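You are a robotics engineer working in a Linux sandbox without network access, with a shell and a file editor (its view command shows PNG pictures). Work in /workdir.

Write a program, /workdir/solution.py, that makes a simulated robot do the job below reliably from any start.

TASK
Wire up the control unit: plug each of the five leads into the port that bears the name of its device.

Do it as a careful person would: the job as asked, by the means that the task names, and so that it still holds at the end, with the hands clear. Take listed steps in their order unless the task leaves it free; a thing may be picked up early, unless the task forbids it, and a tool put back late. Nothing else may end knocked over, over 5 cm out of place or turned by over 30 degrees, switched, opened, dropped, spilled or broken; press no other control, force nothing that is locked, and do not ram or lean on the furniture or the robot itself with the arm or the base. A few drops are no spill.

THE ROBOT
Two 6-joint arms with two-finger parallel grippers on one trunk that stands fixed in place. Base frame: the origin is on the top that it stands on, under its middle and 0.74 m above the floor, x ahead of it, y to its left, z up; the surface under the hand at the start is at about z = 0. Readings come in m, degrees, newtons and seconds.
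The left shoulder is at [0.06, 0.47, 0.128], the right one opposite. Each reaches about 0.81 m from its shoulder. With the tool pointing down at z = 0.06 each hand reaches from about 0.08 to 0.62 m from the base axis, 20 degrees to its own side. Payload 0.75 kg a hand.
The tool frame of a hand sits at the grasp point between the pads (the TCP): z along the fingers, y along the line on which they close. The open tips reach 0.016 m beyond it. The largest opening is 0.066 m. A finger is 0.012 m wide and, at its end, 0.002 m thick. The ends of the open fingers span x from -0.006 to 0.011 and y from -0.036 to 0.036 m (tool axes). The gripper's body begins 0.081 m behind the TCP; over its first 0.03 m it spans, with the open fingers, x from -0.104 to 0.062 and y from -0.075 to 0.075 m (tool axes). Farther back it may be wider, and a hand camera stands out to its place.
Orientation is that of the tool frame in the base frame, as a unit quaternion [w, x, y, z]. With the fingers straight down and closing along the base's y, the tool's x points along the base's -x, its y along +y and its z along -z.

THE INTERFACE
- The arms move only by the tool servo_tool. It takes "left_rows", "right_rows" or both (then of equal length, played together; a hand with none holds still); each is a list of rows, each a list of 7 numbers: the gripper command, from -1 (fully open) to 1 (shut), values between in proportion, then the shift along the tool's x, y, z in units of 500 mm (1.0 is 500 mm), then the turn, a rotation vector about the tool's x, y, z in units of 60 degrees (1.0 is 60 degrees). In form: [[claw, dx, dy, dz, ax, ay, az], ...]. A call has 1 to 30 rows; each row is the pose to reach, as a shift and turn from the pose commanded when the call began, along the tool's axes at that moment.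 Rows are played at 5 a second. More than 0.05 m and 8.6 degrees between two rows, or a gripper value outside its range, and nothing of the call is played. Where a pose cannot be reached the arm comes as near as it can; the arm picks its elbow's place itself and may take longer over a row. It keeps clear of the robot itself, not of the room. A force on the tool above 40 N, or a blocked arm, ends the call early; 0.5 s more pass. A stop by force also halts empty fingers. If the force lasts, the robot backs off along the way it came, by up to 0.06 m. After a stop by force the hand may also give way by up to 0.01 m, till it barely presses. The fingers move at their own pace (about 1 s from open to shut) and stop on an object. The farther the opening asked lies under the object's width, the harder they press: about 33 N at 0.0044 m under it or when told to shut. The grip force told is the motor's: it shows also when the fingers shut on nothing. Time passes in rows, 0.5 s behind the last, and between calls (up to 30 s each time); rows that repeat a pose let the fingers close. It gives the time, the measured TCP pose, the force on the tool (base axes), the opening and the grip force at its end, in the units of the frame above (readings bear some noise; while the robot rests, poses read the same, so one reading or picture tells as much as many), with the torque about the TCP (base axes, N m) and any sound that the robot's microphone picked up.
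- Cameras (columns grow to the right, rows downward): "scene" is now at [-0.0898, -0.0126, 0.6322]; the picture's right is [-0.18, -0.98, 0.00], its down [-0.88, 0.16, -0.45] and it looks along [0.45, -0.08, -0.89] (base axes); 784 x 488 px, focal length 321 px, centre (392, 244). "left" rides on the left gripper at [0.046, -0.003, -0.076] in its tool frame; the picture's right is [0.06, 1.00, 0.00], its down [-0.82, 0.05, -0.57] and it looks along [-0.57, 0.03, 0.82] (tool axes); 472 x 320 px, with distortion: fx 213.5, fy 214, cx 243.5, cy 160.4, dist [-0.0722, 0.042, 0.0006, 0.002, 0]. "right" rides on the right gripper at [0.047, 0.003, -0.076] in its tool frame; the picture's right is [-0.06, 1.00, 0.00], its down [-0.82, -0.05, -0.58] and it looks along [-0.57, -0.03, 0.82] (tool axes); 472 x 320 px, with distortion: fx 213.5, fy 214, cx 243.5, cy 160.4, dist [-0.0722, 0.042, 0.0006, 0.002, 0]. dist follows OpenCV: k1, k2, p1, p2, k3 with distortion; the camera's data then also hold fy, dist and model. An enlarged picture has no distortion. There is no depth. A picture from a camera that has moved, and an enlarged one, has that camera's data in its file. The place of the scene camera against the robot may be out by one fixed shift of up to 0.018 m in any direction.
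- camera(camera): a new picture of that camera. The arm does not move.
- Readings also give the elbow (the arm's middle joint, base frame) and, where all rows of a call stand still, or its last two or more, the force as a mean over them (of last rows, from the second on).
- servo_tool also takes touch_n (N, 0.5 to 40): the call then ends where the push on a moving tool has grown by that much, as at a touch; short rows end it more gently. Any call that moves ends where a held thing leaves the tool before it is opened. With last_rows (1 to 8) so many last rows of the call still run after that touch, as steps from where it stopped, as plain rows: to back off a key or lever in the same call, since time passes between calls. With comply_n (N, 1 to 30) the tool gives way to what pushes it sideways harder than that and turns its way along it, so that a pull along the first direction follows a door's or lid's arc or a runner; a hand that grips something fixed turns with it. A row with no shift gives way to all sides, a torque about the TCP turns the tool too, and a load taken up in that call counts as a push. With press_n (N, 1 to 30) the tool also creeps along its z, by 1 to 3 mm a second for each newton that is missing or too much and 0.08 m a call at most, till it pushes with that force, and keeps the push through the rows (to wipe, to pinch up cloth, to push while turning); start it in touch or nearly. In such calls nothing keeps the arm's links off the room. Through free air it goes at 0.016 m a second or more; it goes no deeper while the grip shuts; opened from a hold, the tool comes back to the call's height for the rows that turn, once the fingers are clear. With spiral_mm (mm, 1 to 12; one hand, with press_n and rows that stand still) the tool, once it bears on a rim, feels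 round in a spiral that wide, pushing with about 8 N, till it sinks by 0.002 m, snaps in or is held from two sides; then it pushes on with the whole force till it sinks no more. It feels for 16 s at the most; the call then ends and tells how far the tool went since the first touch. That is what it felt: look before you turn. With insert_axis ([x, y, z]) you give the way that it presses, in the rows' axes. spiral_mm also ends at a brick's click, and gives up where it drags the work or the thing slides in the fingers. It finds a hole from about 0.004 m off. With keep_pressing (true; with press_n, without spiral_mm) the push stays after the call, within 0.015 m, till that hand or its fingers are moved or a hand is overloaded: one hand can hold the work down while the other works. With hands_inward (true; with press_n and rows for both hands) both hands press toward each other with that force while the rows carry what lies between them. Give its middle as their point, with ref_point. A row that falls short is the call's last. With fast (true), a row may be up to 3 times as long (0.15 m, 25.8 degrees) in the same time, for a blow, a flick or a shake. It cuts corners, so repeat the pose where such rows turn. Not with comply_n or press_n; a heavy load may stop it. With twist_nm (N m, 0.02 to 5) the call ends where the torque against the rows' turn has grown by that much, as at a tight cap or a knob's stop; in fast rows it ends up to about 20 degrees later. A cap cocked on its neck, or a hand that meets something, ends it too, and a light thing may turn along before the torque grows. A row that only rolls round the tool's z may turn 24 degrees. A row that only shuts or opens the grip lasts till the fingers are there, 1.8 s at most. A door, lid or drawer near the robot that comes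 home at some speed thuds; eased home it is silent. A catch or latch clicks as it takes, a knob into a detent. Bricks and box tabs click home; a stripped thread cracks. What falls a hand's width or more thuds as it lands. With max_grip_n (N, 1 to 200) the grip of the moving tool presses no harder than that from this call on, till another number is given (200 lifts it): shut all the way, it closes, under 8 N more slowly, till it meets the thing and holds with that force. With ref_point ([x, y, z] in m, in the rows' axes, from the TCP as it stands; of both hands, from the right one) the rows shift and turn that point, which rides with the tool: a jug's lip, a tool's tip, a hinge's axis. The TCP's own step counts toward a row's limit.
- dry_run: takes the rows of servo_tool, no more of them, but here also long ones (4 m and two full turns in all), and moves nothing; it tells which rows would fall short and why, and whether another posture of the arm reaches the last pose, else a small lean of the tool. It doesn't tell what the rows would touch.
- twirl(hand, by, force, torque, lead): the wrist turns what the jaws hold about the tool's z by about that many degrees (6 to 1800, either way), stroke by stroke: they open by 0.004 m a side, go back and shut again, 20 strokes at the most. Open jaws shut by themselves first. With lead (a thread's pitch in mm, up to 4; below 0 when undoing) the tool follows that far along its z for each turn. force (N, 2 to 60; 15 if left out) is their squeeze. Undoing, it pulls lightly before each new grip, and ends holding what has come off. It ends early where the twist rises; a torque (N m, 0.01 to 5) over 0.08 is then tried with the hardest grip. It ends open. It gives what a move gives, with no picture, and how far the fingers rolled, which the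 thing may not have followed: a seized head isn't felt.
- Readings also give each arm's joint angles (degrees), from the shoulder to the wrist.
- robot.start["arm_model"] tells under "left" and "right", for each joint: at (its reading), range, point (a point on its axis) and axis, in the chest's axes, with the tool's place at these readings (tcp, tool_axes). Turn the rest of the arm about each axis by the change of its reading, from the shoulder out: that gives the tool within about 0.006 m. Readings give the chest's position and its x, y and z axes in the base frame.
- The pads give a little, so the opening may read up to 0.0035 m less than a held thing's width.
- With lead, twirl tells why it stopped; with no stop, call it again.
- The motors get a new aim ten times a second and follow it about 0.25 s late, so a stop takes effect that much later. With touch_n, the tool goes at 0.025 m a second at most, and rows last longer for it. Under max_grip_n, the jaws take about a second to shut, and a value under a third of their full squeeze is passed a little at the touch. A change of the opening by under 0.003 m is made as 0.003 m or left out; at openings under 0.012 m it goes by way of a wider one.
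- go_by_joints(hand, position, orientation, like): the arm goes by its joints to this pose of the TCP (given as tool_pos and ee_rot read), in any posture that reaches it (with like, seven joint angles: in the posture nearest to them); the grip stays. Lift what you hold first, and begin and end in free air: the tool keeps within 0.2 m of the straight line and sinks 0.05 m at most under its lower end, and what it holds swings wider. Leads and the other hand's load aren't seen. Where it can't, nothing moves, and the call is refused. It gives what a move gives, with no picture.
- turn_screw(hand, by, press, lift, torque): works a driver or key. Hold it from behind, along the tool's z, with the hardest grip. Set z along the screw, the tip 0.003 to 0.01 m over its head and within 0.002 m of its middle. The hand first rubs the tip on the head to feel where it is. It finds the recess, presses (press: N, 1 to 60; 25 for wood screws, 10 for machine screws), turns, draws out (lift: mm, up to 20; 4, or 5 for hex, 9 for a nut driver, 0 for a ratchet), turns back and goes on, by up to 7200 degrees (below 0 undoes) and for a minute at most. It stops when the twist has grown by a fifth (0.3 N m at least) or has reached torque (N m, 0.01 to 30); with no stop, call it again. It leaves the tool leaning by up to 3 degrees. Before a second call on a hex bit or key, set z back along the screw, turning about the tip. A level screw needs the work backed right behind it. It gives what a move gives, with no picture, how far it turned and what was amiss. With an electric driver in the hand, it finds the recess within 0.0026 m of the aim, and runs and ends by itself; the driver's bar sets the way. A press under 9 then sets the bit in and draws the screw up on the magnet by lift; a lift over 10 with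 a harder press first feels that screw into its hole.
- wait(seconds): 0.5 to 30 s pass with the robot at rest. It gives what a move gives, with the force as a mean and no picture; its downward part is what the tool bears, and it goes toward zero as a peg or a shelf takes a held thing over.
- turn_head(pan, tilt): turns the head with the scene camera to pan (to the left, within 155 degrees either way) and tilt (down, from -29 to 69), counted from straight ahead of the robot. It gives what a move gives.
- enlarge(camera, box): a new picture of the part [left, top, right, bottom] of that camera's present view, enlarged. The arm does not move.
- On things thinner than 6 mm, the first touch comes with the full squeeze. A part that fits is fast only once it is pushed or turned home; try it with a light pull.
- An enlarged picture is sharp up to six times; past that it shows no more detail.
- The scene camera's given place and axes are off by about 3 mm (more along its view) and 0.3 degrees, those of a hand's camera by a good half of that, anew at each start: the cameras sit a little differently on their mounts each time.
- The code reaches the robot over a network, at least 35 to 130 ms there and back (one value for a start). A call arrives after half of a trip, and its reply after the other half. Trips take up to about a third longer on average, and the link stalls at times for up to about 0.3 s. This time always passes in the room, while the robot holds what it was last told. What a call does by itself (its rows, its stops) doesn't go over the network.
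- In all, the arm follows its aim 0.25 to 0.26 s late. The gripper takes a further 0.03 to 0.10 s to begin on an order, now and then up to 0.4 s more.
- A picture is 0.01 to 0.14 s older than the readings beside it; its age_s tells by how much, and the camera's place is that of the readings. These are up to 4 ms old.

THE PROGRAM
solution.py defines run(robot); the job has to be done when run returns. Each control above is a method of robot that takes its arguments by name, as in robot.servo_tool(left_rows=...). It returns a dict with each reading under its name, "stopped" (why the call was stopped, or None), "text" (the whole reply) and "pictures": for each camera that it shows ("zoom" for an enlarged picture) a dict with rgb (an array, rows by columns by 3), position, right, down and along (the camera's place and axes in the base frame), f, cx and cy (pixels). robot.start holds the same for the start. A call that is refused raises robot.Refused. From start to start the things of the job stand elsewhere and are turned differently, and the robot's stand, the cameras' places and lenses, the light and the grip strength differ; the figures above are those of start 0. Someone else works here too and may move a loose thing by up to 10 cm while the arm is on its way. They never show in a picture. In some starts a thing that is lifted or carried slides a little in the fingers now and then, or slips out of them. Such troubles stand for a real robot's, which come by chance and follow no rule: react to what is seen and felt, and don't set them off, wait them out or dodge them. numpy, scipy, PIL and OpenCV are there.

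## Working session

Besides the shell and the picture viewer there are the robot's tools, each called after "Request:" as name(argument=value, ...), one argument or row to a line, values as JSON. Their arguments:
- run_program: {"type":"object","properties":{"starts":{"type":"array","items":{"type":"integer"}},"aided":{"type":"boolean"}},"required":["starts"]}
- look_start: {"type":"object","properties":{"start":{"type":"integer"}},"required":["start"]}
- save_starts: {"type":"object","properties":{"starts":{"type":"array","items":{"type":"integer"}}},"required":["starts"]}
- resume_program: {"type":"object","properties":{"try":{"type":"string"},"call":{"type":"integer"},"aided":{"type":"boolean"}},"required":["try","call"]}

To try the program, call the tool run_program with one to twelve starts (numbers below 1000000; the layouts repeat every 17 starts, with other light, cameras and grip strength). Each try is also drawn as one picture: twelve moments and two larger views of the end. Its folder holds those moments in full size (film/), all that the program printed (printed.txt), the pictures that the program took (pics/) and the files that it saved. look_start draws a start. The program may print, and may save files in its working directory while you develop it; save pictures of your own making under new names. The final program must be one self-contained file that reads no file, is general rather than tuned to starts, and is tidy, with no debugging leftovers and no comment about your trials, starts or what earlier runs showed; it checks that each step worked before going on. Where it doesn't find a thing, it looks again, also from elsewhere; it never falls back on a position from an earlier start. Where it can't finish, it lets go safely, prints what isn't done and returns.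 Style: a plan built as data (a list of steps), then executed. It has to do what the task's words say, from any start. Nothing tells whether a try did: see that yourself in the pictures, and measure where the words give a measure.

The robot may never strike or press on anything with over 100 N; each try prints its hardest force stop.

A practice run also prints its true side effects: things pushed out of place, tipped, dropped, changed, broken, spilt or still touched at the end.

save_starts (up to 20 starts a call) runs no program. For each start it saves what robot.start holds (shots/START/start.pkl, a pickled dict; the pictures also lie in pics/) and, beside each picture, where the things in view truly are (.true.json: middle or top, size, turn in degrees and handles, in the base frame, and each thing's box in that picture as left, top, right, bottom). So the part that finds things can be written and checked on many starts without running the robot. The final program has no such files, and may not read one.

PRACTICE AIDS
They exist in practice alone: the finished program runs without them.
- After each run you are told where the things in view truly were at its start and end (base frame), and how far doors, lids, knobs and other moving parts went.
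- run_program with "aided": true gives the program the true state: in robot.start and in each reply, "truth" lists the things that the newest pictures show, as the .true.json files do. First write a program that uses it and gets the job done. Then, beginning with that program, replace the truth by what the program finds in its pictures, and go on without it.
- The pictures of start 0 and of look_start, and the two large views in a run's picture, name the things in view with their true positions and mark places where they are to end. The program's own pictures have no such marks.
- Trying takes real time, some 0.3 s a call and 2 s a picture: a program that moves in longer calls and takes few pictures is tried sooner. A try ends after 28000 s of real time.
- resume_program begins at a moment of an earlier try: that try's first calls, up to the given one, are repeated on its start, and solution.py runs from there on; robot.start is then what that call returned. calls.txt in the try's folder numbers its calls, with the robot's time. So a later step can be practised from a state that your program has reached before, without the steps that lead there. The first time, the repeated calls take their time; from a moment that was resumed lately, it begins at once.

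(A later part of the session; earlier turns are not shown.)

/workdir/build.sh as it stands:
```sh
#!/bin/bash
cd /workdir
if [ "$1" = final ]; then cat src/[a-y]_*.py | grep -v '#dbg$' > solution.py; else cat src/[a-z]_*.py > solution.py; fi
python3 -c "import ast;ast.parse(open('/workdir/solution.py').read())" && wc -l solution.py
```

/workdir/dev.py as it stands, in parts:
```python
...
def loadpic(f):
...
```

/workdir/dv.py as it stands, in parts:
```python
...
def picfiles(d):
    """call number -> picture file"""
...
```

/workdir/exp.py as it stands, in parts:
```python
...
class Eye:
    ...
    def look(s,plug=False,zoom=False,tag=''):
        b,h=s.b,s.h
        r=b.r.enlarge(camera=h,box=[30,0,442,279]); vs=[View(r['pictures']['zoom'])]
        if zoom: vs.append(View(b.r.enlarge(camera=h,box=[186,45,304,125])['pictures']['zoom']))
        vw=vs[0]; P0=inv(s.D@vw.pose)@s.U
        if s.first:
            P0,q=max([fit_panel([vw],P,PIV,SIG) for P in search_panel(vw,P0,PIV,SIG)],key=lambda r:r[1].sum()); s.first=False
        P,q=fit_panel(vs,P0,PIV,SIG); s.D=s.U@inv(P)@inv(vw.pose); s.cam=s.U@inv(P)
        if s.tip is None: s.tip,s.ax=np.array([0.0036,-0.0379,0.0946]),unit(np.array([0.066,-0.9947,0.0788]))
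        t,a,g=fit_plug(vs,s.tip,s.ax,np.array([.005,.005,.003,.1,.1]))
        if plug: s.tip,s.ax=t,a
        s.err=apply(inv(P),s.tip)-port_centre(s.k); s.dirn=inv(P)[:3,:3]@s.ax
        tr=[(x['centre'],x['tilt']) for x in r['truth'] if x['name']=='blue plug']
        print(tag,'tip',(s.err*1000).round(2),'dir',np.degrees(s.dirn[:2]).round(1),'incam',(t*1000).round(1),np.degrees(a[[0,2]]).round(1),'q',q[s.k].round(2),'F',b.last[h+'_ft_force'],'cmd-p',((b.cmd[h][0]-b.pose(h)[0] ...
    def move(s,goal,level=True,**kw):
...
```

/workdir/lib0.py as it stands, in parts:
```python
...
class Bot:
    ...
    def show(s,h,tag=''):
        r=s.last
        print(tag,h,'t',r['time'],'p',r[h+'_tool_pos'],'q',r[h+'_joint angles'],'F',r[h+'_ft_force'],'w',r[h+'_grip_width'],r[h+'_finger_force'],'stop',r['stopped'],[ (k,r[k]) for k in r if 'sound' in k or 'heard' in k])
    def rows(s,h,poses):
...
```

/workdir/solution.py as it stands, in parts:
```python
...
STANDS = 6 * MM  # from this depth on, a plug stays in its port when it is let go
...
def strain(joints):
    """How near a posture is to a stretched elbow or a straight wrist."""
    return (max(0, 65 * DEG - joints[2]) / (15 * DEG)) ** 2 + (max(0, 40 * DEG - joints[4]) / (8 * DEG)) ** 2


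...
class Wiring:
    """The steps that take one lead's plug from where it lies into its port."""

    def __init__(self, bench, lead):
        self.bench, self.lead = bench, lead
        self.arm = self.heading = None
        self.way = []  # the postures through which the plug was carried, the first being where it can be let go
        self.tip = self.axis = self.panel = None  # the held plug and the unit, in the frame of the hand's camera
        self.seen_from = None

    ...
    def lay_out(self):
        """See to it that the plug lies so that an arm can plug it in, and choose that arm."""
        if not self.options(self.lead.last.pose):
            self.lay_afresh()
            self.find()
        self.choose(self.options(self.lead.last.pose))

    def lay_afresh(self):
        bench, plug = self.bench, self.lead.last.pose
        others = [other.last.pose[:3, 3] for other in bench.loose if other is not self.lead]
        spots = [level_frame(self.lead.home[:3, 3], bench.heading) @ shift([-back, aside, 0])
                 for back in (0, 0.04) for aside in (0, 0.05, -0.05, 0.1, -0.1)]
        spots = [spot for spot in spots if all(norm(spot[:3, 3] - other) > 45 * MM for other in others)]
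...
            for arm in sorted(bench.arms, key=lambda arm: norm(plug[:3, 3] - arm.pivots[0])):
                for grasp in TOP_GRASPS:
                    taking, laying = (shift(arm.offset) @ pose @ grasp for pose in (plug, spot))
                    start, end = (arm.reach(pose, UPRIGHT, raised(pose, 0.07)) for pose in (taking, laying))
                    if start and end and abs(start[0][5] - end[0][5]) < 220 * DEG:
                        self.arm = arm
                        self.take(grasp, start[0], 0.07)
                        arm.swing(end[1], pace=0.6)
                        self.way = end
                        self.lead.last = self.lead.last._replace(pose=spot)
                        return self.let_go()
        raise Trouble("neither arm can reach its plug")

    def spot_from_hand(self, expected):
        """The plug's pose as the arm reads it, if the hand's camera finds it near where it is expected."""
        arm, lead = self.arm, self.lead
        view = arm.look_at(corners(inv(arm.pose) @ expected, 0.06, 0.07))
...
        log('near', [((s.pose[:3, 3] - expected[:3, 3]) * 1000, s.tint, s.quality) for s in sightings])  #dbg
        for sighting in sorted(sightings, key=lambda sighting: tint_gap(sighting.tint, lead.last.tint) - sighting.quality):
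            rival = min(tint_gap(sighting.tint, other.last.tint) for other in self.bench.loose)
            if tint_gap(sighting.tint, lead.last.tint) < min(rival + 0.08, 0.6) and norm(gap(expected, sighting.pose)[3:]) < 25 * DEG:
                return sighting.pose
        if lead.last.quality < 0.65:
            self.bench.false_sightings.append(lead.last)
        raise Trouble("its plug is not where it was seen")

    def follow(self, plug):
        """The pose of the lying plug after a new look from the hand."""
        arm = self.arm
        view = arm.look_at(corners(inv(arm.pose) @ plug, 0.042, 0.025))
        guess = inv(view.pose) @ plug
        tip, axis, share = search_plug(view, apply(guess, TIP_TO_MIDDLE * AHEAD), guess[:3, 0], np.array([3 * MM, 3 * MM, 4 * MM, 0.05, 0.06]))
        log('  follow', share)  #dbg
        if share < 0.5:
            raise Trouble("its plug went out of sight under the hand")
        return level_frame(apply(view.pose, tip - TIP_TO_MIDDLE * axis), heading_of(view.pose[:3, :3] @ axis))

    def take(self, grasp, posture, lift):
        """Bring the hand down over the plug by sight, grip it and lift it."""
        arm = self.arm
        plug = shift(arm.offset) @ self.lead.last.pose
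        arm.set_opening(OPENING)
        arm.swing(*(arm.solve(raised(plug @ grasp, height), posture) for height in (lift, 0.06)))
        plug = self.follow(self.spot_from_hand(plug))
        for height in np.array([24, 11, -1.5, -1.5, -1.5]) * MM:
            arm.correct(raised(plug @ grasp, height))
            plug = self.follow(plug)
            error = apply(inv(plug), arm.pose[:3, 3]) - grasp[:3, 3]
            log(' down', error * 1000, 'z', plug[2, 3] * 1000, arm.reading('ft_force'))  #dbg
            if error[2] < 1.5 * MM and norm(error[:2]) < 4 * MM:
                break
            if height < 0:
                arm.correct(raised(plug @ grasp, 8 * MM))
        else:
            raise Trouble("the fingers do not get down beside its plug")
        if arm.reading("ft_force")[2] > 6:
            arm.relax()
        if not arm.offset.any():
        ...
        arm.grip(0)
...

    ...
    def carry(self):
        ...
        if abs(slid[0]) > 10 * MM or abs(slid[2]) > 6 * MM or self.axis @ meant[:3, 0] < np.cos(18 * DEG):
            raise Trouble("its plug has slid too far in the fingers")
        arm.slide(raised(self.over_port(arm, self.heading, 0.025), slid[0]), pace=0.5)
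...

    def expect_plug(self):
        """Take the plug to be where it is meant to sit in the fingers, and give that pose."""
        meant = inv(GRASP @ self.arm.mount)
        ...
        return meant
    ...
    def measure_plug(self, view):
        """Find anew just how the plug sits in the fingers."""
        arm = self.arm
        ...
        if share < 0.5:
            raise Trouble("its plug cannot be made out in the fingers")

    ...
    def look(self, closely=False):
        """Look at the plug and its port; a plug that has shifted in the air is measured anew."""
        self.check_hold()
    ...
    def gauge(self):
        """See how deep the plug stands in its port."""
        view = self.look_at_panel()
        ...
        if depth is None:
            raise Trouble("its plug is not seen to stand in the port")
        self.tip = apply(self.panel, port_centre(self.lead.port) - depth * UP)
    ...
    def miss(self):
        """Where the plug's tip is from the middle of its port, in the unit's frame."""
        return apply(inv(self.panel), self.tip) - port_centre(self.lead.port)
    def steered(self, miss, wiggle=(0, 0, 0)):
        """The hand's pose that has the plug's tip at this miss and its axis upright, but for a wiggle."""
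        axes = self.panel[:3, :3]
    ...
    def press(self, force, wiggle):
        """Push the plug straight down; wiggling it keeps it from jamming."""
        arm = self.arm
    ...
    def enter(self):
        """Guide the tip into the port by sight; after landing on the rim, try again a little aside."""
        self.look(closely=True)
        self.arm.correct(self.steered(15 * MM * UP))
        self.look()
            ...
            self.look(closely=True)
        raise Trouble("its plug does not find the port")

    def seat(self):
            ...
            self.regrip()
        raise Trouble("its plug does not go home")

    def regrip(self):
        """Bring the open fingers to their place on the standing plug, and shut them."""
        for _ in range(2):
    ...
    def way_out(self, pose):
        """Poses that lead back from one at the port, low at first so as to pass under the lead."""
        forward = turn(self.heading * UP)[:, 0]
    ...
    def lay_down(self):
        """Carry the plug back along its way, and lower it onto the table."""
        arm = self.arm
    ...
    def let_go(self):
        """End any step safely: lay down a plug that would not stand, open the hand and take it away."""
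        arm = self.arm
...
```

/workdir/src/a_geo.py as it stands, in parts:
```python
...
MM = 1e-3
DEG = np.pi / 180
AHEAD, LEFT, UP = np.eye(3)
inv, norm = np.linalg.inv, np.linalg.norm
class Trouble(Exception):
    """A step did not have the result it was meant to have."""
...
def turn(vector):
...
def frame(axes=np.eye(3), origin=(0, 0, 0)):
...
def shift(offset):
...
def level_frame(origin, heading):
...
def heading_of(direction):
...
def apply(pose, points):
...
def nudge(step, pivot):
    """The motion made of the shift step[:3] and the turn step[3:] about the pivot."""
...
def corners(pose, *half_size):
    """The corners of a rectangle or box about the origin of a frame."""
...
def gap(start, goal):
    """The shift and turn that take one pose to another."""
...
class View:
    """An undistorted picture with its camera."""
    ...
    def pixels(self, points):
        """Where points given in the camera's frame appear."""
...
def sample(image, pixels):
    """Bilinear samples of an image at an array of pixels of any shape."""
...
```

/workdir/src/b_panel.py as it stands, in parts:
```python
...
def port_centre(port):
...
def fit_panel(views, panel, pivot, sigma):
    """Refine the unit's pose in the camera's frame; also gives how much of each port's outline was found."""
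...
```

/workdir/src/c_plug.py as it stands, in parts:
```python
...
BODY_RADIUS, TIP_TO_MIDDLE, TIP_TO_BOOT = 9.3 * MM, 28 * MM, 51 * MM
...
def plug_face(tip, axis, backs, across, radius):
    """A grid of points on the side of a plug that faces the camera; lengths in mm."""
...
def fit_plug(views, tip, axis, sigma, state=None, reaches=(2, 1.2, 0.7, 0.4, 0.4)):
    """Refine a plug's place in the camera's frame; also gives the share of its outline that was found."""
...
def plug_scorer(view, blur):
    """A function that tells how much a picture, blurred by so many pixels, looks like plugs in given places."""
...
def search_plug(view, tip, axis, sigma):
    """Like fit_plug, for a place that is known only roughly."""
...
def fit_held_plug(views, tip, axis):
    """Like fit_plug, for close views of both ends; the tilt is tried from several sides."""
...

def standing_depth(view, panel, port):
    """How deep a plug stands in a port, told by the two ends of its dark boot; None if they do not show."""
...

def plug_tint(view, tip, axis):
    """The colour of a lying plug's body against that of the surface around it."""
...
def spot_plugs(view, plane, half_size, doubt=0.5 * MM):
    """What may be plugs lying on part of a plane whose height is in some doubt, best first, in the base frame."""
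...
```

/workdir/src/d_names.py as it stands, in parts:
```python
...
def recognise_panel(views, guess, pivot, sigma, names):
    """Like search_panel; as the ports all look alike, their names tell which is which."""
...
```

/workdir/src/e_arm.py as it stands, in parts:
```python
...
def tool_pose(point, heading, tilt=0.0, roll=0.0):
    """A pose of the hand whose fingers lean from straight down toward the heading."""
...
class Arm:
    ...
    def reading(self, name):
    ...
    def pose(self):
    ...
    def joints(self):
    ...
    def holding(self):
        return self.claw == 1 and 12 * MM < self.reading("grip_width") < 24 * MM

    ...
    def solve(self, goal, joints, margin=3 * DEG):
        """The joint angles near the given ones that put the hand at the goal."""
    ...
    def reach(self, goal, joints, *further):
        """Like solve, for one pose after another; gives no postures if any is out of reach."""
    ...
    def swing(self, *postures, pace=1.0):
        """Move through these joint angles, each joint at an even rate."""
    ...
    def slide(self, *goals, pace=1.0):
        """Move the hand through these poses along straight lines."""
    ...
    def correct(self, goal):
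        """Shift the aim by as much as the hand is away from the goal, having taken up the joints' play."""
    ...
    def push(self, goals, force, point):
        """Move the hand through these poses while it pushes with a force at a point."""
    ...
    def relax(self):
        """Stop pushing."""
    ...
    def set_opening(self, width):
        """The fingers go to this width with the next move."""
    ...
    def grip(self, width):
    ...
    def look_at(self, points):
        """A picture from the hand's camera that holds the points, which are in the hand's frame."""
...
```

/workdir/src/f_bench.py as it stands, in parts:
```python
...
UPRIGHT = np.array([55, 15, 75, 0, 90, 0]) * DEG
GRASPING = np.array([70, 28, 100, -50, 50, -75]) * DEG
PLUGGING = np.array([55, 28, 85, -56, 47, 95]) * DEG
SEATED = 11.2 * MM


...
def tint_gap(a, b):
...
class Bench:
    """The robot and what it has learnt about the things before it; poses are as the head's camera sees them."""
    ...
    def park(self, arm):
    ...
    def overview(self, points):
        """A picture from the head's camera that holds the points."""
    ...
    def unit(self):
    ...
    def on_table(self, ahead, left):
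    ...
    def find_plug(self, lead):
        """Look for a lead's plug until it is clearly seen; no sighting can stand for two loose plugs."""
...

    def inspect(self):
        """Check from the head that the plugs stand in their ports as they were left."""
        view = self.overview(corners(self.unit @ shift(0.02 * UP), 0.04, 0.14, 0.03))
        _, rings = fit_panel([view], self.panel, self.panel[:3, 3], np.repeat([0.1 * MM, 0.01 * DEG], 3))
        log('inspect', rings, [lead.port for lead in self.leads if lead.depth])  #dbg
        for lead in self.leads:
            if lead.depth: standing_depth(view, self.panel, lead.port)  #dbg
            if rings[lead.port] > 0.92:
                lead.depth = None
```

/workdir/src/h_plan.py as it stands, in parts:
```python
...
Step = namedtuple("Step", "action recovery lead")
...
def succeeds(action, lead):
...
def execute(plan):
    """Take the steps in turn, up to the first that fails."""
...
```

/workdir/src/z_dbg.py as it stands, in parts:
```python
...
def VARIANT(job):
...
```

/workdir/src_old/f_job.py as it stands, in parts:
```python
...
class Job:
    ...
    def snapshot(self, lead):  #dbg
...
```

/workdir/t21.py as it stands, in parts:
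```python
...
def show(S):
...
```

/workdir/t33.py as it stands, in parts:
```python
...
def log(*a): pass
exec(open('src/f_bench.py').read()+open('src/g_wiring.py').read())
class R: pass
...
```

```bash
cd /workdir && grep -H "^match" runs/01[34]_*/log.txt | sed 's/runs.//; s/.log.txt:match//' | cut -c1-330; grep -H "^inspect \[" runs/014_start[2678]/log.txt | cut -c6-; grep -h -A5 "^inspect \[" runs/014_start[2678]/log.txt | grep boot | awk '{printf "%s:%s/%s  ",$2,$3,$4} END{print ""}'
```

```text
013_start0 ((0.11 0.10 0.35 0.81 0.19) (0.60 0.04 0.61 0.79 0.16) (0.32 0.10 0.13 0.80 0.16) (0.55 0.10 0.58 0.08 0.15) (0.58 0.10 0.60 0.64 0.06)) ((0.87 [-0.00 -0.08 -0.81]) (0.79 [0.02 0.08 0.14]) (0.75 [0.12 -0.39 -0.78]) (0.83 [-0.97 -0.48 0.19]) (0.81 [-0.28 -0.17 -0.00]))
013_start1 ((0.16 0.19 0.33 0.84 0.20) (0.62 0.05 0.61 0.82 0.18) (0.39 0.20 0.13 0.83 0.18) (0.56 0.20 0.59 0.09 0.16) (0.59 0.19 0.61 0.69 0.05)) ((0.82 [0.12 0.05 -0.74]) (0.78 [0.11 0.18 0.27]) (0.78 [0.17 -0.33 -0.78]) (0.80 [-1.01 -0.54 0.17]) (0.75 [-0.25 -0.16 0.02]))
014_start2 ((0.13 0.27 0.34 0.90 0.19) (0.56 0.08 0.55 0.84 0.16) (0.34 0.28 0.12 0.83 0.18) (0.55 0.27 0.59 0.07 0.20) (0.56 0.20 0.58 0.65 0.05)) ((0.80 [0.03 -0.03 -0.78]) (0.78 [0.07 0.19 0.36]) (0.82 [0.08 -0.38 -0.83]) (0.77 [-0.97 -0.53 0.18]) (0.77 [-0.18 -0.10 0.09]))
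014_start3 ((0.16 0.24 0.32 0.93 0.22) (0.54 0.07 0.52 0.88 0.15) (0.41 0.25 0.21 0.87 0.22) (0.48 0.24 0.50 0.10 0.23) (0.53 0.18 0.53 0.74 0.07)) ((0.84 [0.09 0.09 -0.68]) (0.79 [0.07 0.19 0.32]) (0.79 [0.22 -0.22 -0.69]) (0.81 [-0.95 -0.46 0.29]) (0.76 [-0.11 0.05 0.23]))
014_start4 ((0.11 0.18 0.32 0.90 0.20) (0.61 0.06 0.50 0.87 0.17) (0.36 0.19 0.14 0.82 0.17) (0.61 0.19 0.53 0.10 0.20) (0.63 0.18 0.54 0.68 0.06)) ((0.77 [0.06 0.01 -0.84]) (0.74 [0.06 0.14 0.25]) (0.79 [0.12 -0.32 -0.75]) (0.75 [-0.99 -0.55 0.17]) (0.74 [-0.21 -0.13 0.06]))
014_start5 ((0.15 0.11 0.35 0.82 0.17) (0.61 0.04 0.59 0.81 0.17) (0.36 0.13 0.17 0.80 0.16) (0.55 0.13 0.55 0.08 0.18) (0.59 0.13 0.58 0.66 0.04)) ((0.80 [0.13 0.02 -0.74]) (0.77 [0.09 0.14 0.18]) (0.84 [0.21 -0.31 -0.71]) (0.81 [-0.92 -0.43 0.24]) (0.78 [-0.24 -0.14 0.02]))
014_start6 ((0.20 0.29 0.39 0.77 0.20) (0.69 0.06 0.68 0.76 0.17) (0.42 0.30 0.26 0.76 0.19) (0.59 0.29 0.61 0.08 0.22) (0.62 0.28 0.62 0.61 0.04)) ((0.80 [0.24 0.16 -0.67]) (0.77 [0.20 0.29 0.37]) (0.83 [0.40 -0.15 -0.60]) (0.81 [-0.92 -0.48 0.18]) (0.73 [-0.18 -0.04 0.14]))
014_start7 ((0.12 0.12 0.32 0.84 0.18) (0.62 0.03 0.62 0.82 0.16) (0.34 0.13 0.14 0.84 0.16) (0.57 0.13 0.59 0.07 0.16) (0.60 0.13 0.61 0.67 0.06)) ((0.79 [0.07 -0.01 -0.81]) (0.83 [0.06 0.12 0.18]) (0.80 [0.20 -0.28 -0.77]) (0.79 [-0.96 -0.49 0.21]) (0.78 [-0.25 -0.18 -0.00]))
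014_start8 ((0.13 0.11 0.35 0.78 0.17) (0.60 0.05 0.60 0.76 0.15) (0.35 0.12 0.12 0.79 0.15) (0.55 0.12 0.58 0.08 0.14) (0.60 0.12 0.60 0.62 0.06)) ((0.78 [0.08 -0.01 -0.76]) (0.77 [0.06 0.11 0.17]) (0.75 [0.15 -0.37 -0.77]) (0.79 [-0.97 -0.49 0.15]) (0.75 [-0.27 -0.19 -0.02]))
014_start9 ((0.11 0.13 0.31 0.87 0.19) (0.61 0.03 0.57 0.82 0.14) (0.36 0.14 0.10 0.85 0.16) (0.59 0.14 0.59 0.10 0.16) (0.62 0.12 0.59 0.65 0.07)) ((0.83 [0.03 -0.02 -0.83]) (0.79 [0.02 0.08 0.19]) (0.77 [0.08 -0.37 -0.84]) (0.83 [-0.93 -0.49 0.22]) (0.77 [-0.21 -0.17 0.00]))
014_start2/log.txt:inspect [1.00 0.61 0.88 1.00 1.00] (1)
014_start2/log.txt:inspect [1.00 0.61 0.79 0.63 1.00] (1 3)
014_start2/log.txt:inspect [0.65 0.63 0.79 0.65 1.00] (1 3 0)
014_start2/log.txt:inspect [0.65 0.65 0.37 0.65 1.00] (1 3 0 2)
014_start2/log.txt:inspect [0.65 0.63 0.30 0.65 0.70] (1 3 0 2 4)
014_start6/log.txt:inspect [1.00 0.63 1.00 1.00 1.00] (1)
014_start6/log.txt:inspect [1.00 0.63 0.89 0.67 1.00] (1 3)
014_start6/log.txt:inspect [0.65 0.51 0.91 0.67 1.00] (1 3 0)
014_start6/log.txt:inspect [0.63 0.51 0.51 0.65 1.00] (1 3 0 2)
014_start6/log.txt:inspect [0.63 0.47 0.44 0.65 0.70] (1 3 0 2 4)
014_start7/log.txt:inspect [1.00 0.63 0.82 1.00 1.00] (1)
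014_start7/log.txt:inspect [1.00 0.63 0.67 0.65 1.00] (1 3)
014_start7/log.txt:inspect [0.72 0.47 0.67 0.63 1.00] (1 3 0)
014_start7/log.txt:inspect [0.72 0.44 0.58 0.67 1.00] (1 3 0 2)
014_start7/log.txt:inspect [0.70 0.46 0.54 0.65 0.65] (1 3 0 2 4)
014_start8/log.txt:inspect [1.00 0.68 0.95 1.00 1.00] (1)
014_start8/log.txt:inspect [1.00 0.68 0.88 0.63 1.00] (1 3)
014_start8/log.txt:inspect [0.74 0.54 0.88 0.63 1.00] (1 3 0)
014_start8/log.txt:inspect [0.61 0.47 0.60 0.63 1.00] (1 3 0 2)
014_start8/log.txt:inspect [0.60 0.49 0.51 0.63 0.65] (1 3 0 2 4)
1:10.00/2.68  1:10.00/2.67  3:12.80/1.70  1:10.00/2.64  3:12.80/1.76  0:11.20/2.49  1:10.00/2.95  3:12.60/1.62  0:11.40/2.54  2:12.00/2.60  1:10.20/2.82  3:12.60/1.66  0:11.40/2.61  2:12.00/2.61  4:12.80/1.84  1:12.20/2.80  1:12.20/2.81  3:11.80/1.80  1:12.40/2.71  3:11.80/1.84  0:12.40/2.72  1:12.60/2.70  3:11.60/1.74  0:11.80/2.83  2:13.40/2.49  1:12.60/2.74  3:11.80/1.90  0:12.20/2.76  2:13.00/2.46  4:12.80/1.64  1:11.40/2.99  1:11.60/3.05  3:11.60/1.97  1:11.80/3.02  3:11.40/1.94  0:11.40/2.67  1:11.80/2.76  3:12.00/1.90  0:11.40/2.75  2:11.20/2.58  1:12.00/2.76  3:12.00/2.03  0:11.40/2.71  2:11.00/2.58  4:12.00/1.90  1:11.00/2.97  1:11.00/2.94  3:12.60/1.81  1:11.00/2.88  3:12.80/1.82  0:12.00/2.92  1:11.20/2.84  3:12.20/1.94  0:11.80/2.91  2:11.00/2.64  1:11.20/2.69  3:12.40/1.92  0:11.80/2.89  2:11.00/2.61  4:12.80/1.85  
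```

```bash
cd /workdir && cat >> dv.py <<'E'
def log(*a): pass
def record(*a,**k): pass
def loadrec(d):
    out=[]
    with open(d+'/rec.pkl','rb') as f:
        while True:
            try: out.append(pickle.load(f))
            except EOFError: return out
E
cat > t34.py <<'E'
from dv import *
occ,emp=[],[]
for d in sorted(glob.glob('runs/014_*')):
    F=picfiles(d); R={}
    for r in loadrec(d):
        if r['panel'][2,3]>0.4: R.setdefault(r['call'],[r['panel'],set()])[1].add(r['port'])
    for c,(panel,ports) in R.items():
        v=View(loadpic(F[c]))
        for p in range(5):
            tip,axis=apply(panel,port_centre(p)-12*MM*UP),-panel[:3,2]
            t,a,s=fit_plug([v],tip,axis,np.array([1.5*MM,.7*MM,.2*MM,.02,.005]),reaches=(1.5,1,.7))
            (occ if p in ports else emp).append((s,plug_scorer(v,1.)(t,a),standing_depth(v,panel,p) is not None))
for n,a in (('occ',occ),('emp',emp)):
    a=np.array(a,float); print(n,len(a),np.percentile(a,[0,5,50,95,100],axis=0).T)
E
python3 t34.py
```

```text
Traceback (most recent call last):
  File "/workdir/t34.py", line 14, in <module>
    a=np.array(a,float); print(n,len(a),np.percentile(a,[0,5,50,95,100],axis=0).T)
ValueError: setting an array element with a sequence. The requested array has an inhomogeneous shape after 2 dimensions. The detected shape was (87, 3) + inhomogeneous part.
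```

```bash
cd /workdir && sed -i 's/plug_scorer(v,1.)(t,a),/float(plug_scorer(v,1.)(t,a)[0]),/' t34.py && python3 t34.py
```

```text
occ 87 [[0.64 0.67 0.78 0.87 0.91]
 [0.49 0.56 0.65 0.73 0.74]
 [1.   1.   1.   1.   1.  ]]
emp 73 [[ 0.13  0.16  0.29  0.47  0.51]
 [-0.1  -0.07  0.02  0.1   0.12]
 [ 0.    0.    1.    1.    1.  ]]
```

```bash
cd /workdir && cat > ed.py <<'E'
def sub(f, old, new):
    f='/workdir/src/'+f; s=open(f).read(); assert s.count(old)==1,(f,old,s.count(old)); open(f,'w').write(s.replace(old,new))
def between(f, a, b, new):
    f='/workdir/src/'+f; s=open(f).read(); i=s.index(a); j=s.index(b,i) if b else len(s); open(f,'w').write(s[:i]+new+s[j:])
E
python3 - <<'E'
from ed import *
sub('e_arm.py','12 * MM < self.reading("grip_width") < 24 * MM','12 * MM < self.reading("grip_width") < 20 * MM')
between('c_plug.py','def standing_depth','def plug_tint','''STANDING_DEPTHS = np.arange(0, 14, 0.2) * MM


def standing_plugs(panel, port):
    """The tips and the axis of a plug at each depth in a port."""
    return apply(panel, port_centre(port) - np.outer(STANDING_DEPTHS, UP)), -panel[:3, 2]


def port_is_taken(view, panel, port):
    log('  taken', port, plug_scorer(view, 1.0)(*standing_plugs(panel, port)).max())  #dbg
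    return plug_scorer(view, 1.0)(*standing_plugs(panel, port)).max() > 0.3


def standing_depth(view, panel, port):
    """How deep a plug stands in a port, told by the two ends of its dark boot; None if they do not show."""
    light = cv2.GaussianBlur(np.log(view.rgb.max(2) + 12), (0, 0), 0.7)

    def level(back, radius):
        points = plug_face(*standing_plugs(panel, port), [back - 0.5, back + 0.5], [-1.2, 0, 1.2], radius)
        return sample(light, view.pixels(points)).mean(-1)

    contrast = level(45, 6) - level(47.5, 4.6) + level(57.5, 2.3) - level(54.5, 3.6)
    log('  boot', port, STANDING_DEPTHS[contrast.argmax()] * 1000, contrast.max())  #dbg
    record('boot', panel=panel, port=port)  #dbg
    return STANDING_DEPTHS[contrast.argmax()] if contrast.max() > 0.7 else None


''')
sub('f_bench.py','SEATED = 11.2 * MM\n','# Depths of a plug in its port: from which on it stands by itself, may have latched, and is home.\nSTANDS, LATCHES, SEATED = 6 * MM, 10 * MM, 11.1 * MM\n')
between('f_bench.py','    def inspect(self):',None,'''    def inspect(self):
        """Check from the head which ports hold a plug."""
        view = self.overview(corners(self.unit @ shift(0.02 * UP), 0.04, 0.14, 0.03))
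        for lead in self.leads:
            lead.depth = (lead.depth or STANDS) if port_is_taken(view, self.panel, lead.port) else None


''')
E
cat > src/g_wiring.py <<'E'
# ---------------------------------------------------------------- wiring one lead

# The hand's poses in the frame of a lying plug. To be plugged in, it is taken from behind with the camera
# straight above it; one that lies awkwardly is first taken from above and laid down afresh.
GRASP = tool_pose([-9 * MM, 0, 5.8 * MM], 0, 38 * DEG, np.pi)
TOP_GRASPS = [tool_pose([0, 0, 8 * MM], 0, 0, roll) for roll in (np.pi, 0)]
OPENING = 35 * MM
STAND_OFF = 60 * MM
PANEL_SIGMA = np.repeat([8 * MM, 3 * DEG], 3)
# The pushes that seat a plug, as newtons and degrees of wiggle about the unit's axes.
PUSHES = [(force, (0, 0, 5)) for force in (9, 12, 15, 18)] + [(force, (0, 2, 7)) for force in (20, 23, 26)]


def strain(joints):
    """How near a posture is to a stretched elbow or a straight wrist."""
    return (max(0, 65 * DEG - joints[2]) / (15 * DEG)) ** 2 + (max(0, 40 * DEG - joints[4]) / (8 * DEG)) ** 2


def raised(pose, height):
    return shift(height * UP) @ pose


class Wiring:
    """The steps that take one lead's plug from where it lies into its port."""

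    def __init__(self, bench, lead):
        self.bench, self.lead = bench, lead
        self.arm = self.heading = None
        self.way = []  # the postures through which the plug was carried, the first being where it can be let go
        self.at_port = False
        self.tip = self.axis = self.panel = None  # the held plug and the unit, in the frame of the hand's camera
        self.seen_from = None

    # ------------------------------------------------ picking up

    def find(self):
        self.bench.find_plug(self.lead)

    def over_port(self, arm, heading, height, back=0.0):
        """The hand's pose when the plug points down from a height over its port, or short of it."""
        middle = apply(self.bench.unit, port_centre(self.lead.port) + [-back, 0, height + TIP_TO_MIDDLE]) + arm.offset
        return frame(turn(heading * UP) @ turn(np.pi / 2 * LEFT) @ turn(np.pi * AHEAD), middle) @ GRASP

    def options(self, plug):
        """The arms that can take a plug lying like this into its port, each with its strain and heading there."""
        place = inv(self.bench.unit) @ plug
        if place[0, 3] > -0.05 or abs(heading_of(place[:3, 0])) > 70 * DEG:
            return []
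        options = []
        for arm in self.bench.arms:
            grasp = shift(arm.offset) @ plug @ GRASP
            taking = arm.reach(grasp, GRASPING, raised(grasp, 0.12))
            for slant in np.arange(-25, 26, 5) * DEG if taking else ():
                heading = self.bench.heading + slant
                low, high = self.over_port(arm, heading, -0.015), self.over_port(arm, heading, 0.08, STAND_OFF)
                if plugging := arm.reach(low, PLUGGING, high):
                    cost = max(map(strain, taking)) + max(map(strain, plugging)) + (slant / (15 * DEG)) ** 2
                    options.append((cost, arm, heading))
        return [option for option in options if option[0] < 14]

    def lay_out(self):
        """See to it that the plug lies so that an arm can plug it in, and choose that arm."""
        if not self.options(self.lead.last.pose):
            self.lay_afresh()
            self.find()
        options = self.options(self.lead.last.pose)
        if not options:
            raise Trouble("neither arm can take its plug to the port")
        cost, self.arm, self.heading = min(options, key=lambda option: option[0])
        log('arm', self.arm.side, cost, (self.heading - self.bench.heading) / DEG, self.arm.offset * 1000)  #dbg

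    def lay_afresh(self):
        bench, plug = self.bench, self.lead.last.pose
        others = [other.last.pose[:3, 3] for other in bench.loose if other is not self.lead]
        spots = [level_frame(self.lead.home[:3, 3], bench.heading) @ shift([-back, aside, 0])
                 for back in (0, 0.04) for aside in (0, 0.05, -0.05, 0.1, -0.1)]
        spots = [spot for spot in spots if all(norm(spot[:3, 3] - other) > 45 * MM for other in others)]
        for spot in filter(self.options, spots):
            for arm in sorted(bench.arms, key=lambda arm: norm(plug[:3, 3] - arm.pivots[0])):
                for grasp in TOP_GRASPS:
                    taking, laying = (shift(arm.offset) @ pose @ grasp for pose in (plug, spot))
                    start, end = (arm.reach(pose, UPRIGHT, raised(pose, 0.07)) for pose in (taking, laying))
                    if start and end and abs(start[0][5] - end[0][5]) < 220 * DEG:
                        self.arm = arm
                        self.take(grasp, start[0], 0.07)
                        arm.swing(end[1], pace=0.6)
                        self.way = end
                        self.lead.last = self.lead.last._replace(pose=spot)
                        return self.let_go()
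        raise Trouble("neither arm can reach its plug")

    def spot_from_hand(self, expected):
        """The plug's pose as the arm reads it, if the hand's camera finds it near where it is expected."""
        arm, lead = self.arm, self.lead
        view = arm.look_at(corners(inv(arm.pose) @ expected, 0.06, 0.07))
        sightings = [sighting for sighting in spot_plugs(view, raised(expected, -BODY_RADIUS), (0.08, 0.08), 6 * MM)
                     if sighting.quality > 0.55 and norm((sighting.pose - expected)[:3, 3]) < 40 * MM]
        log('near', [((s.pose[:3, 3] - expected[:3, 3]) * 1000, s.tint, s.quality) for s in sightings])  #dbg
        for sighting in sorted(sightings, key=lambda sighting: tint_gap(sighting.tint, lead.last.tint) - sighting.quality):
            rival = min(tint_gap(sighting.tint, other.last.tint) for other in self.bench.loose)
            if tint_gap(sighting.tint, lead.last.tint) < min(rival + 0.08, 0.6) and norm(gap(expected, sighting.pose)[3:]) < 25 * DEG:
                return sighting.pose
        if lead.last.quality < 0.65:
            self.bench.false_sightings.append(lead.last)
        raise Trouble("its plug is not where it was seen")

    def follow(self, plug):
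        """The pose of the lying plug after a new look from the hand."""
        arm = self.arm
        view = arm.look_at(corners(inv(arm.pose) @ plug, 0.042, 0.025))
        guess = inv(view.pose) @ plug
        sigma = np.array([3 * MM, 3 * MM, 4 * MM, 0.05, 0.06])
        tip, axis, share = search_plug(view, apply(guess, TIP_TO_MIDDLE * AHEAD), guess[:3, 0], sigma)
        log('  follow', share)  #dbg
        if share < 0.5:
            raise Trouble("its plug went out of sight under the hand")
        return level_frame(apply(view.pose, tip - TIP_TO_MIDDLE * axis), heading_of(view.pose[:3, :3] @ axis))

    def take(self, grasp, posture, lift, run_up=0.0):
        """Lower the hand by sight, run the fingers up along the plug to clear it of leads, grip it and lift it."""
        arm = self.arm

        def move(pose, height):
            arm.correct(raised(plug @ pose, height))
            seen = self.follow(plug)
            log(' down', (apply(inv(seen), arm.pose[:3, 3]) - grasp[:3, 3]) * 1000, 'z', seen[2, 3] * 1000, arm.reading('ft_force'))  #dbg
            return seen, apply(inv(seen), arm.pose[:3, 3]) - grasp[:3, 3]

        plug, landing = shift(arm.offset) @ self.lead.last.pose, shift(-run_up * AHEAD) @ grasp
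        arm.set_opening(OPENING)
        arm.swing(*(arm.solve(raised(plug @ landing, height), posture) for height in (lift, 0.06)))
        plug = self.follow(self.spot_from_hand(plug))
        for height in np.array([24, 11, 2, -1.5]) * MM:
            plug, error = move(landing, height)
            if error[2] > height + MM and arm.reading("ft_force")[2] > 5 and height < 20 * MM:
                arm.relax()
                break
        for _ in range(3):
            if error[2] < 8 * MM and (abs(error[0]) > 3 * MM or abs(error[1]) > 5 * MM):
                plug, error = move(grasp, error[2])
        if np.any(abs(error) > np.array([5, 7, 8]) * MM):
            raise Trouble("the fingers do not get down beside its plug")
        if not arm.offset.any():
            arm.offset = (plug - self.lead.last.pose)[:3, 3]
        arm.grip(0)
        log(' shut', arm.reading('grip_width') * 1000, arm.reading('finger_force'), arm.reading('ft_force'))  #dbg
        self.check_hold()
        self.way = [arm.joints, arm.solve(raised(arm.pose, lift), arm.joints)]
        arm.slide(raised(arm.pose, lift), pace=0.7)
        self.check_hold()

    def check_hold(self):
        if not self.arm.holding:
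            raise Trouble("the fingers do not hold its plug, or not that alone")

    def pick(self):
        self.take(GRASP, GRASPING, 0.11, (18 * MM, 0.0)[self.lead.setbacks % 2])

    # ------------------------------------------------ carrying

    def carry(self):
        """Stand the plug up before its port, turning the hand while it hangs so that the lead stays under it."""
        arm = self.arm
        point = self.bench.on_table(-0.14, port_centre(self.lead.port)[1])[:3, 3] + 0.15 * UP
        outward = (point - arm.pivots[0]) * [1, 1, 0]
        point -= max(0, norm(outward) - 0.54) * unit(outward)
        lean = nudge(np.r_[0, 0, 0, 12 * DEG * np.cross(unit(outward), UP)], point)
        hanging = [arm.solve(lean @ tool_pose(point, heading_of(self.lead.last.pose[:3, 0]), 0, np.pi), UPRIGHT - [0, 0, 0, 0, 0, 2]),
                   arm.solve(lean @ tool_pose(point, self.heading), UPRIGHT + [0, 0, 0, 0, 0, 1])]
        high = arm.solve(self.over_port(arm, self.heading, 0.07, STAND_OFF), PLUGGING)
        arm.swing(*hanging, high)
        self.way += [*hanging, high]
        self.at_port = True
        self.check_hold()
        self.bench.snapshot()  #dbg
        meant = self.expect_plug()
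        self.measure_plug(self.wide_view())
        slid = apply(inv(meant), self.tip - TIP_TO_MIDDLE * self.axis)
        log(' slid', slid * 1000)  #dbg
        if abs(slid[0]) > 10 * MM or abs(slid[2]) > 7 * MM or self.axis @ meant[:3, 0] < np.cos(18 * DEG):
            raise Trouble("its plug has slid too far in the fingers")
        arm.slide(self.over_port(arm, self.heading, 0.03 + slid[0], STAND_OFF), pace=0.5)
        self.find_port()

    def expect_plug(self):
        """Take the plug to be where it is meant to sit in the fingers, and give that pose."""
        meant = inv(GRASP @ self.arm.mount)
        self.tip, self.axis = apply(meant, TIP_TO_MIDDLE * AHEAD), meant[:3, 0]
        return meant

    def find_port(self):
        arm, bench, view = self.arm, self.bench, self.wide_view()
        guess = inv(view.pose) @ shift(arm.offset) @ bench.unit
        port = port_centre(self.lead.port)
        self.panel, _ = recognise_panel([view], guess, apply(guess, port), PANEL_SIGMA, bench.names)
        self.seen_from = view.pose
        log(' offset', arm.offset * 1000, (apply(view.pose @ self.panel, port) - apply(bench.unit, port)) * 1000, gap(guess, self.panel)[3:] / DEG)  #dbg
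        arm.offset = apply(view.pose @ self.panel, port) - apply(bench.unit, port)

    # ------------------------------------------------ plugging in

    def wide_view(self):
        return self.arm.look_at(corners(inv(GRASP), 0.06, 0.1))

    def measure_plug(self, view):
        """Find anew just how the plug sits in the fingers."""
        arm = self.arm
        tip, axis, _ = search_plug(view, self.tip, self.axis, np.array([6 * MM, 2 * MM, 4 * MM, 0.03, 0.12]))
        ends = [arm.look_at(apply(arm.mount, corners(shift(tip - back * axis), 0.009, 0.009))) for back in (6 * MM, 48 * MM)]
        self.tip, self.axis, share = fit_held_plug(ends, tip, axis)
        log('  held', self.tip * 1000, self.axis[[0, 2]] / DEG, share)  #dbg
        if share < 0.5:
            raise Trouble("its plug cannot be made out in the fingers")

    def look_at_panel(self):
        view = self.wide_view()
        guess = inv(view.pose) @ self.seen_from @ self.panel
        port = apply(guess, port_centre(self.lead.port))
        self.panel, shares = fit_panel([view], guess, port, PANEL_SIGMA)
        if shares.sum() < 1.2:
            self.panel, shares = recognise_panel([view], guess, port, PANEL_SIGMA, self.bench.names)
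        self.seen_from = view.pose
        self.shares = shares  #dbg
        return view

    def look(self, closely=False):
        """Look at the plug and its port; a plug that has shifted in the air is measured anew."""
        self.check_hold()
        view = self.look_at_panel()
        tip, axis, share = fit_plug([view], self.tip, self.axis, np.array([3 * MM, 1 * MM, 0.03 * MM, 0.01, 0.001]))
        if closely or (self.miss[2] > 0 and (share < 0.7 or norm(tip - self.tip) > 0.8 * MM)):
            self.measure_plug(view)
        elif self.miss[2] < 0:
            self.tip, self.axis = tip, axis
        log('  tip', self.miss * 1000, 'dir', (self.axis @ self.panel[:3, :3])[:2] / DEG, 'cam', self.tip * 1000, share, 'rings', self.shares.sum(), 'F', self.arm.reading('ft_force'))  #dbg

    def gauge(self):
        """See how deep the plug stands in its port."""
        view = self.look_at_panel()
        depth = standing_depth(view, self.panel, self.lead.port)
        if depth is None:
            raise Trouble("its plug is not seen to stand in the port")
        self.tip = apply(self.panel, port_centre(self.lead.port) - depth * UP)
        self.lead.depth = depth if depth > STANDS else None
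        log('  in', depth * 1000, 'dir', (self.axis @ self.panel[:3, :3])[:2] / DEG, 'cam', self.tip * 1000, 'rings', self.shares.sum(), 'F', self.arm.reading('ft_force'))  #dbg
        return depth

    @property
    def miss(self):
        """Where the plug's tip is from the middle of its port, in the unit's frame."""
        return apply(inv(self.panel), self.tip) - port_centre(self.lead.port)

    def steered(self, miss, wiggle=(0, 0, 0)):
        """The hand's pose that has the plug's tip at this miss and its axis upright, but for a wiggle."""
        axes = self.panel[:3, :3]
        step = np.r_[axes @ (miss - self.miss), np.cross(axes[:, 2], self.axis) + axes @ wiggle]
        return self.arm.pose @ self.arm.mount @ nudge(step, self.tip) @ inv(self.arm.mount)

    def guide(self, miss, closely=False):
        self.arm.correct(self.steered(miss))
        self.look(closely)

    def press(self, force, wiggle):
        """Push the plug straight down; wiggling it keeps it from jamming."""
        arm = self.arm
        camera = arm.pose @ arm.mount
        goals = [self.steered(self.miss * UP, part * np.array(wiggle) * DEG) for part in (0, 1, -1, 0)]
        arm.push(goals, -force * (camera @ self.panel)[:3, 2], apply(camera, self.tip))
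        log('  press', force, wiggle)  #dbg

    def enter(self):
        """Guide the tip into the port by sight; after landing on the rim, try again a little aside.

        It comes in low from the front, which sweeps aside the other leads instead of trapping them."""
        for part, height in ((1, 15 * MM), (0.8, 9 * MM), (0.35, 9 * MM)):
            self.guide(height * UP - part * STAND_OFF * AHEAD, closely=part == 1)
        for aside in np.array([[0, 0, 0], [0, 0, 0], [1.4, 0, 0], [-1.4, 0, 0], [2.6, 0, 0], [-2.6, 0, 0]]) * MM:
            for height in np.array([8, 5, 2.5, 2.5, 2.5, 2.5]) * MM:
                self.guide(aside + height * UP)
                if self.miss[2] < 4 * MM and norm((self.miss - aside)[:2]) < 0.9 * MM:
                    break
            self.guide(aside - 3 * MM * UP)
            if self.miss[2] > -2 * MM:
                self.press(5, (0, 0, 3))
                self.look()
            if self.miss[2] < -1.5 * MM and norm(self.miss[:2]) < 4 * MM:
                return
            self.guide(13 * MM * UP, closely=True)
        raise Trouble("its plug does not find the port")

    def seat(self):
        """Push the plug home and see that it stays there when let go; if not, take a new grip or enter anew."""
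        for attempt in range(4):
            if attempt == 2 and (self.lead.depth or 0) < LATCHES:
                self.arm.correct(self.steered(13 * MM * UP))
                self.lead.depth = None
                self.look(closely=True)
                self.enter()
            log(' variant', attempt, self.arm.side)  #dbg
            for force, wiggle in PUSHES:
                self.press(force, wiggle)
                if self.gauge() > SEATED + 0.4 * MM:
                    break
            self.arm.relax()
            if self.lead.depth:
                self.arm.grip(OPENING)
                self.gauge()
                if self.lead.plugged:
                    return
                self.regrip()
        raise Trouble("its plug does not go home")

    def regrip(self):
        """Bring the open fingers to their place on the standing plug, and shut them."""
        for _ in range(2):
            depth = self.gauge()
            self.expect_plug()
            self.arm.correct(self.steered(-depth * UP))
        self.arm.grip(0)
        self.check_hold()
        self.gauge()
        self.axis = -self.panel[:3, 2]

    def way_out(self, pose):
        """Poses that lead back from one at the port, low at first so as to pass under the lead."""
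        forward = turn(self.heading * UP)[:, 0]
        return [shift(up * UP - back * forward) @ pose for back, up in ((0.03, 0.012), (0.06, 0.05), (0.09, 0.15))]

    def return_to_port(self):
        """Bring the open hand back to a plug that stands in its port."""
        arm, depth = self.arm, self.lead.depth
        _, near, far = self.way_out(self.over_port(arm, self.heading, -depth))
        arm.set_opening(OPENING)
        arm.swing(arm.solve(far, PLUGGING))
        self.at_port = True
        arm.slide(near, pace=0.6)
        self.expect_plug()
        self.find_port()
        arm.correct(self.way_out(self.steered(-depth * UP))[0])
        self.look_at_panel()
        arm.correct(self.steered(-depth * UP))

    # ------------------------------------------------ letting go

    def withdraw(self):
        self.arm.slide(*self.way_out(self.arm.pose), pace=0.6)
        self.at_port = False
        self.bench.park(self.arm)

    def lay_down(self):
        """Carry the plug back along its way, and lower it onto the table."""
        arm = self.arm
        if self.at_port:
            arm.slide(raised(arm.pose, 0.02), pace=0.3)
        self.at_port = False
        arm.swing(*self.way[:0:-1])
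        del self.way[1:]
        for height in (0.02, 0.002):
            arm.correct(raised(arm.forward(self.way[0])[0], height))

    def let_go(self):
        """End any step safely: lay down a plug that would not stand, open the hand and take it away."""
        arm = self.arm
        if arm is None:
            return
        if arm.holding and self.lead.depth is None:
            self.lay_down()
        arm.relax()
        arm.grip(OPENING)
        if self.at_port:
            return self.withdraw()
        clear = raised(arm.pose, np.clip(0.15 - arm.pose[2, 3], 0, 0.12))
        arm.swing(*arm.reach(clear, arm.joints), pace=0.6)
        self.bench.park(arm)


E
python3 - <<'E'
from ed import *
between('h_plan.py','Step = ','def subject','''Step = namedtuple("Step", "action recovery lead")
MOST_PLANS, MOST_SETBACKS = 25, 7


def survey_plan(bench):
    actions = [bench.clear_view, bench.find_unit, bench.read_labels, bench.match_leads]
    return [Step(action, [bench.clear_view], None) for action in actions]


def wiring_plan(bench, jobs):
    """The steps that remain; a lead that keeps giving trouble is put off, and at last given up."""
    plan = []
    for job in sorted(jobs, key=lambda job: job.lead.setbacks // 3):
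        lead = job.lead
        if lead.plugged or lead.setbacks >= MOST_SETBACKS:
            continue
        if lead.depth is None:
            actions = [job.find, job.lay_out, job.pick, job.carry, job.enter]
        else:
            actions = [job.return_to_port, job.regrip]
        actions += [job.seat, job.withdraw, bench.inspect]
        plan += [Step(action, [job.let_go, bench.inspect], lead) for action in actions]
    return plan


''')
between('h_plan.py','def execute','    if not bench.leads:\n        print','''def execute(plan):
    """Take the steps in turn, up to the first that fails; tells whether none did."""
    for step in plan:
        if not succeeds(step.action, step.lead):
            for action in step.recovery:
                any(succeeds(action, step.lead) for _ in range(3))
            if step.lead:
                step.lead.setbacks += 1
            return False
    return True


def run(robot):
    bench = Bench(robot)
    any(execute(survey_plan(bench)) for _ in range(3))
    jobs = [Wiring(bench, lead) for lead in bench.leads]
    for _ in range(MOST_PLANS):
        execute(wiring_plan(bench, jobs))
''')
between('z_dbg.py','def VARIANT',None,'')
E
./build.sh
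```

```text
1418 solution.py
```

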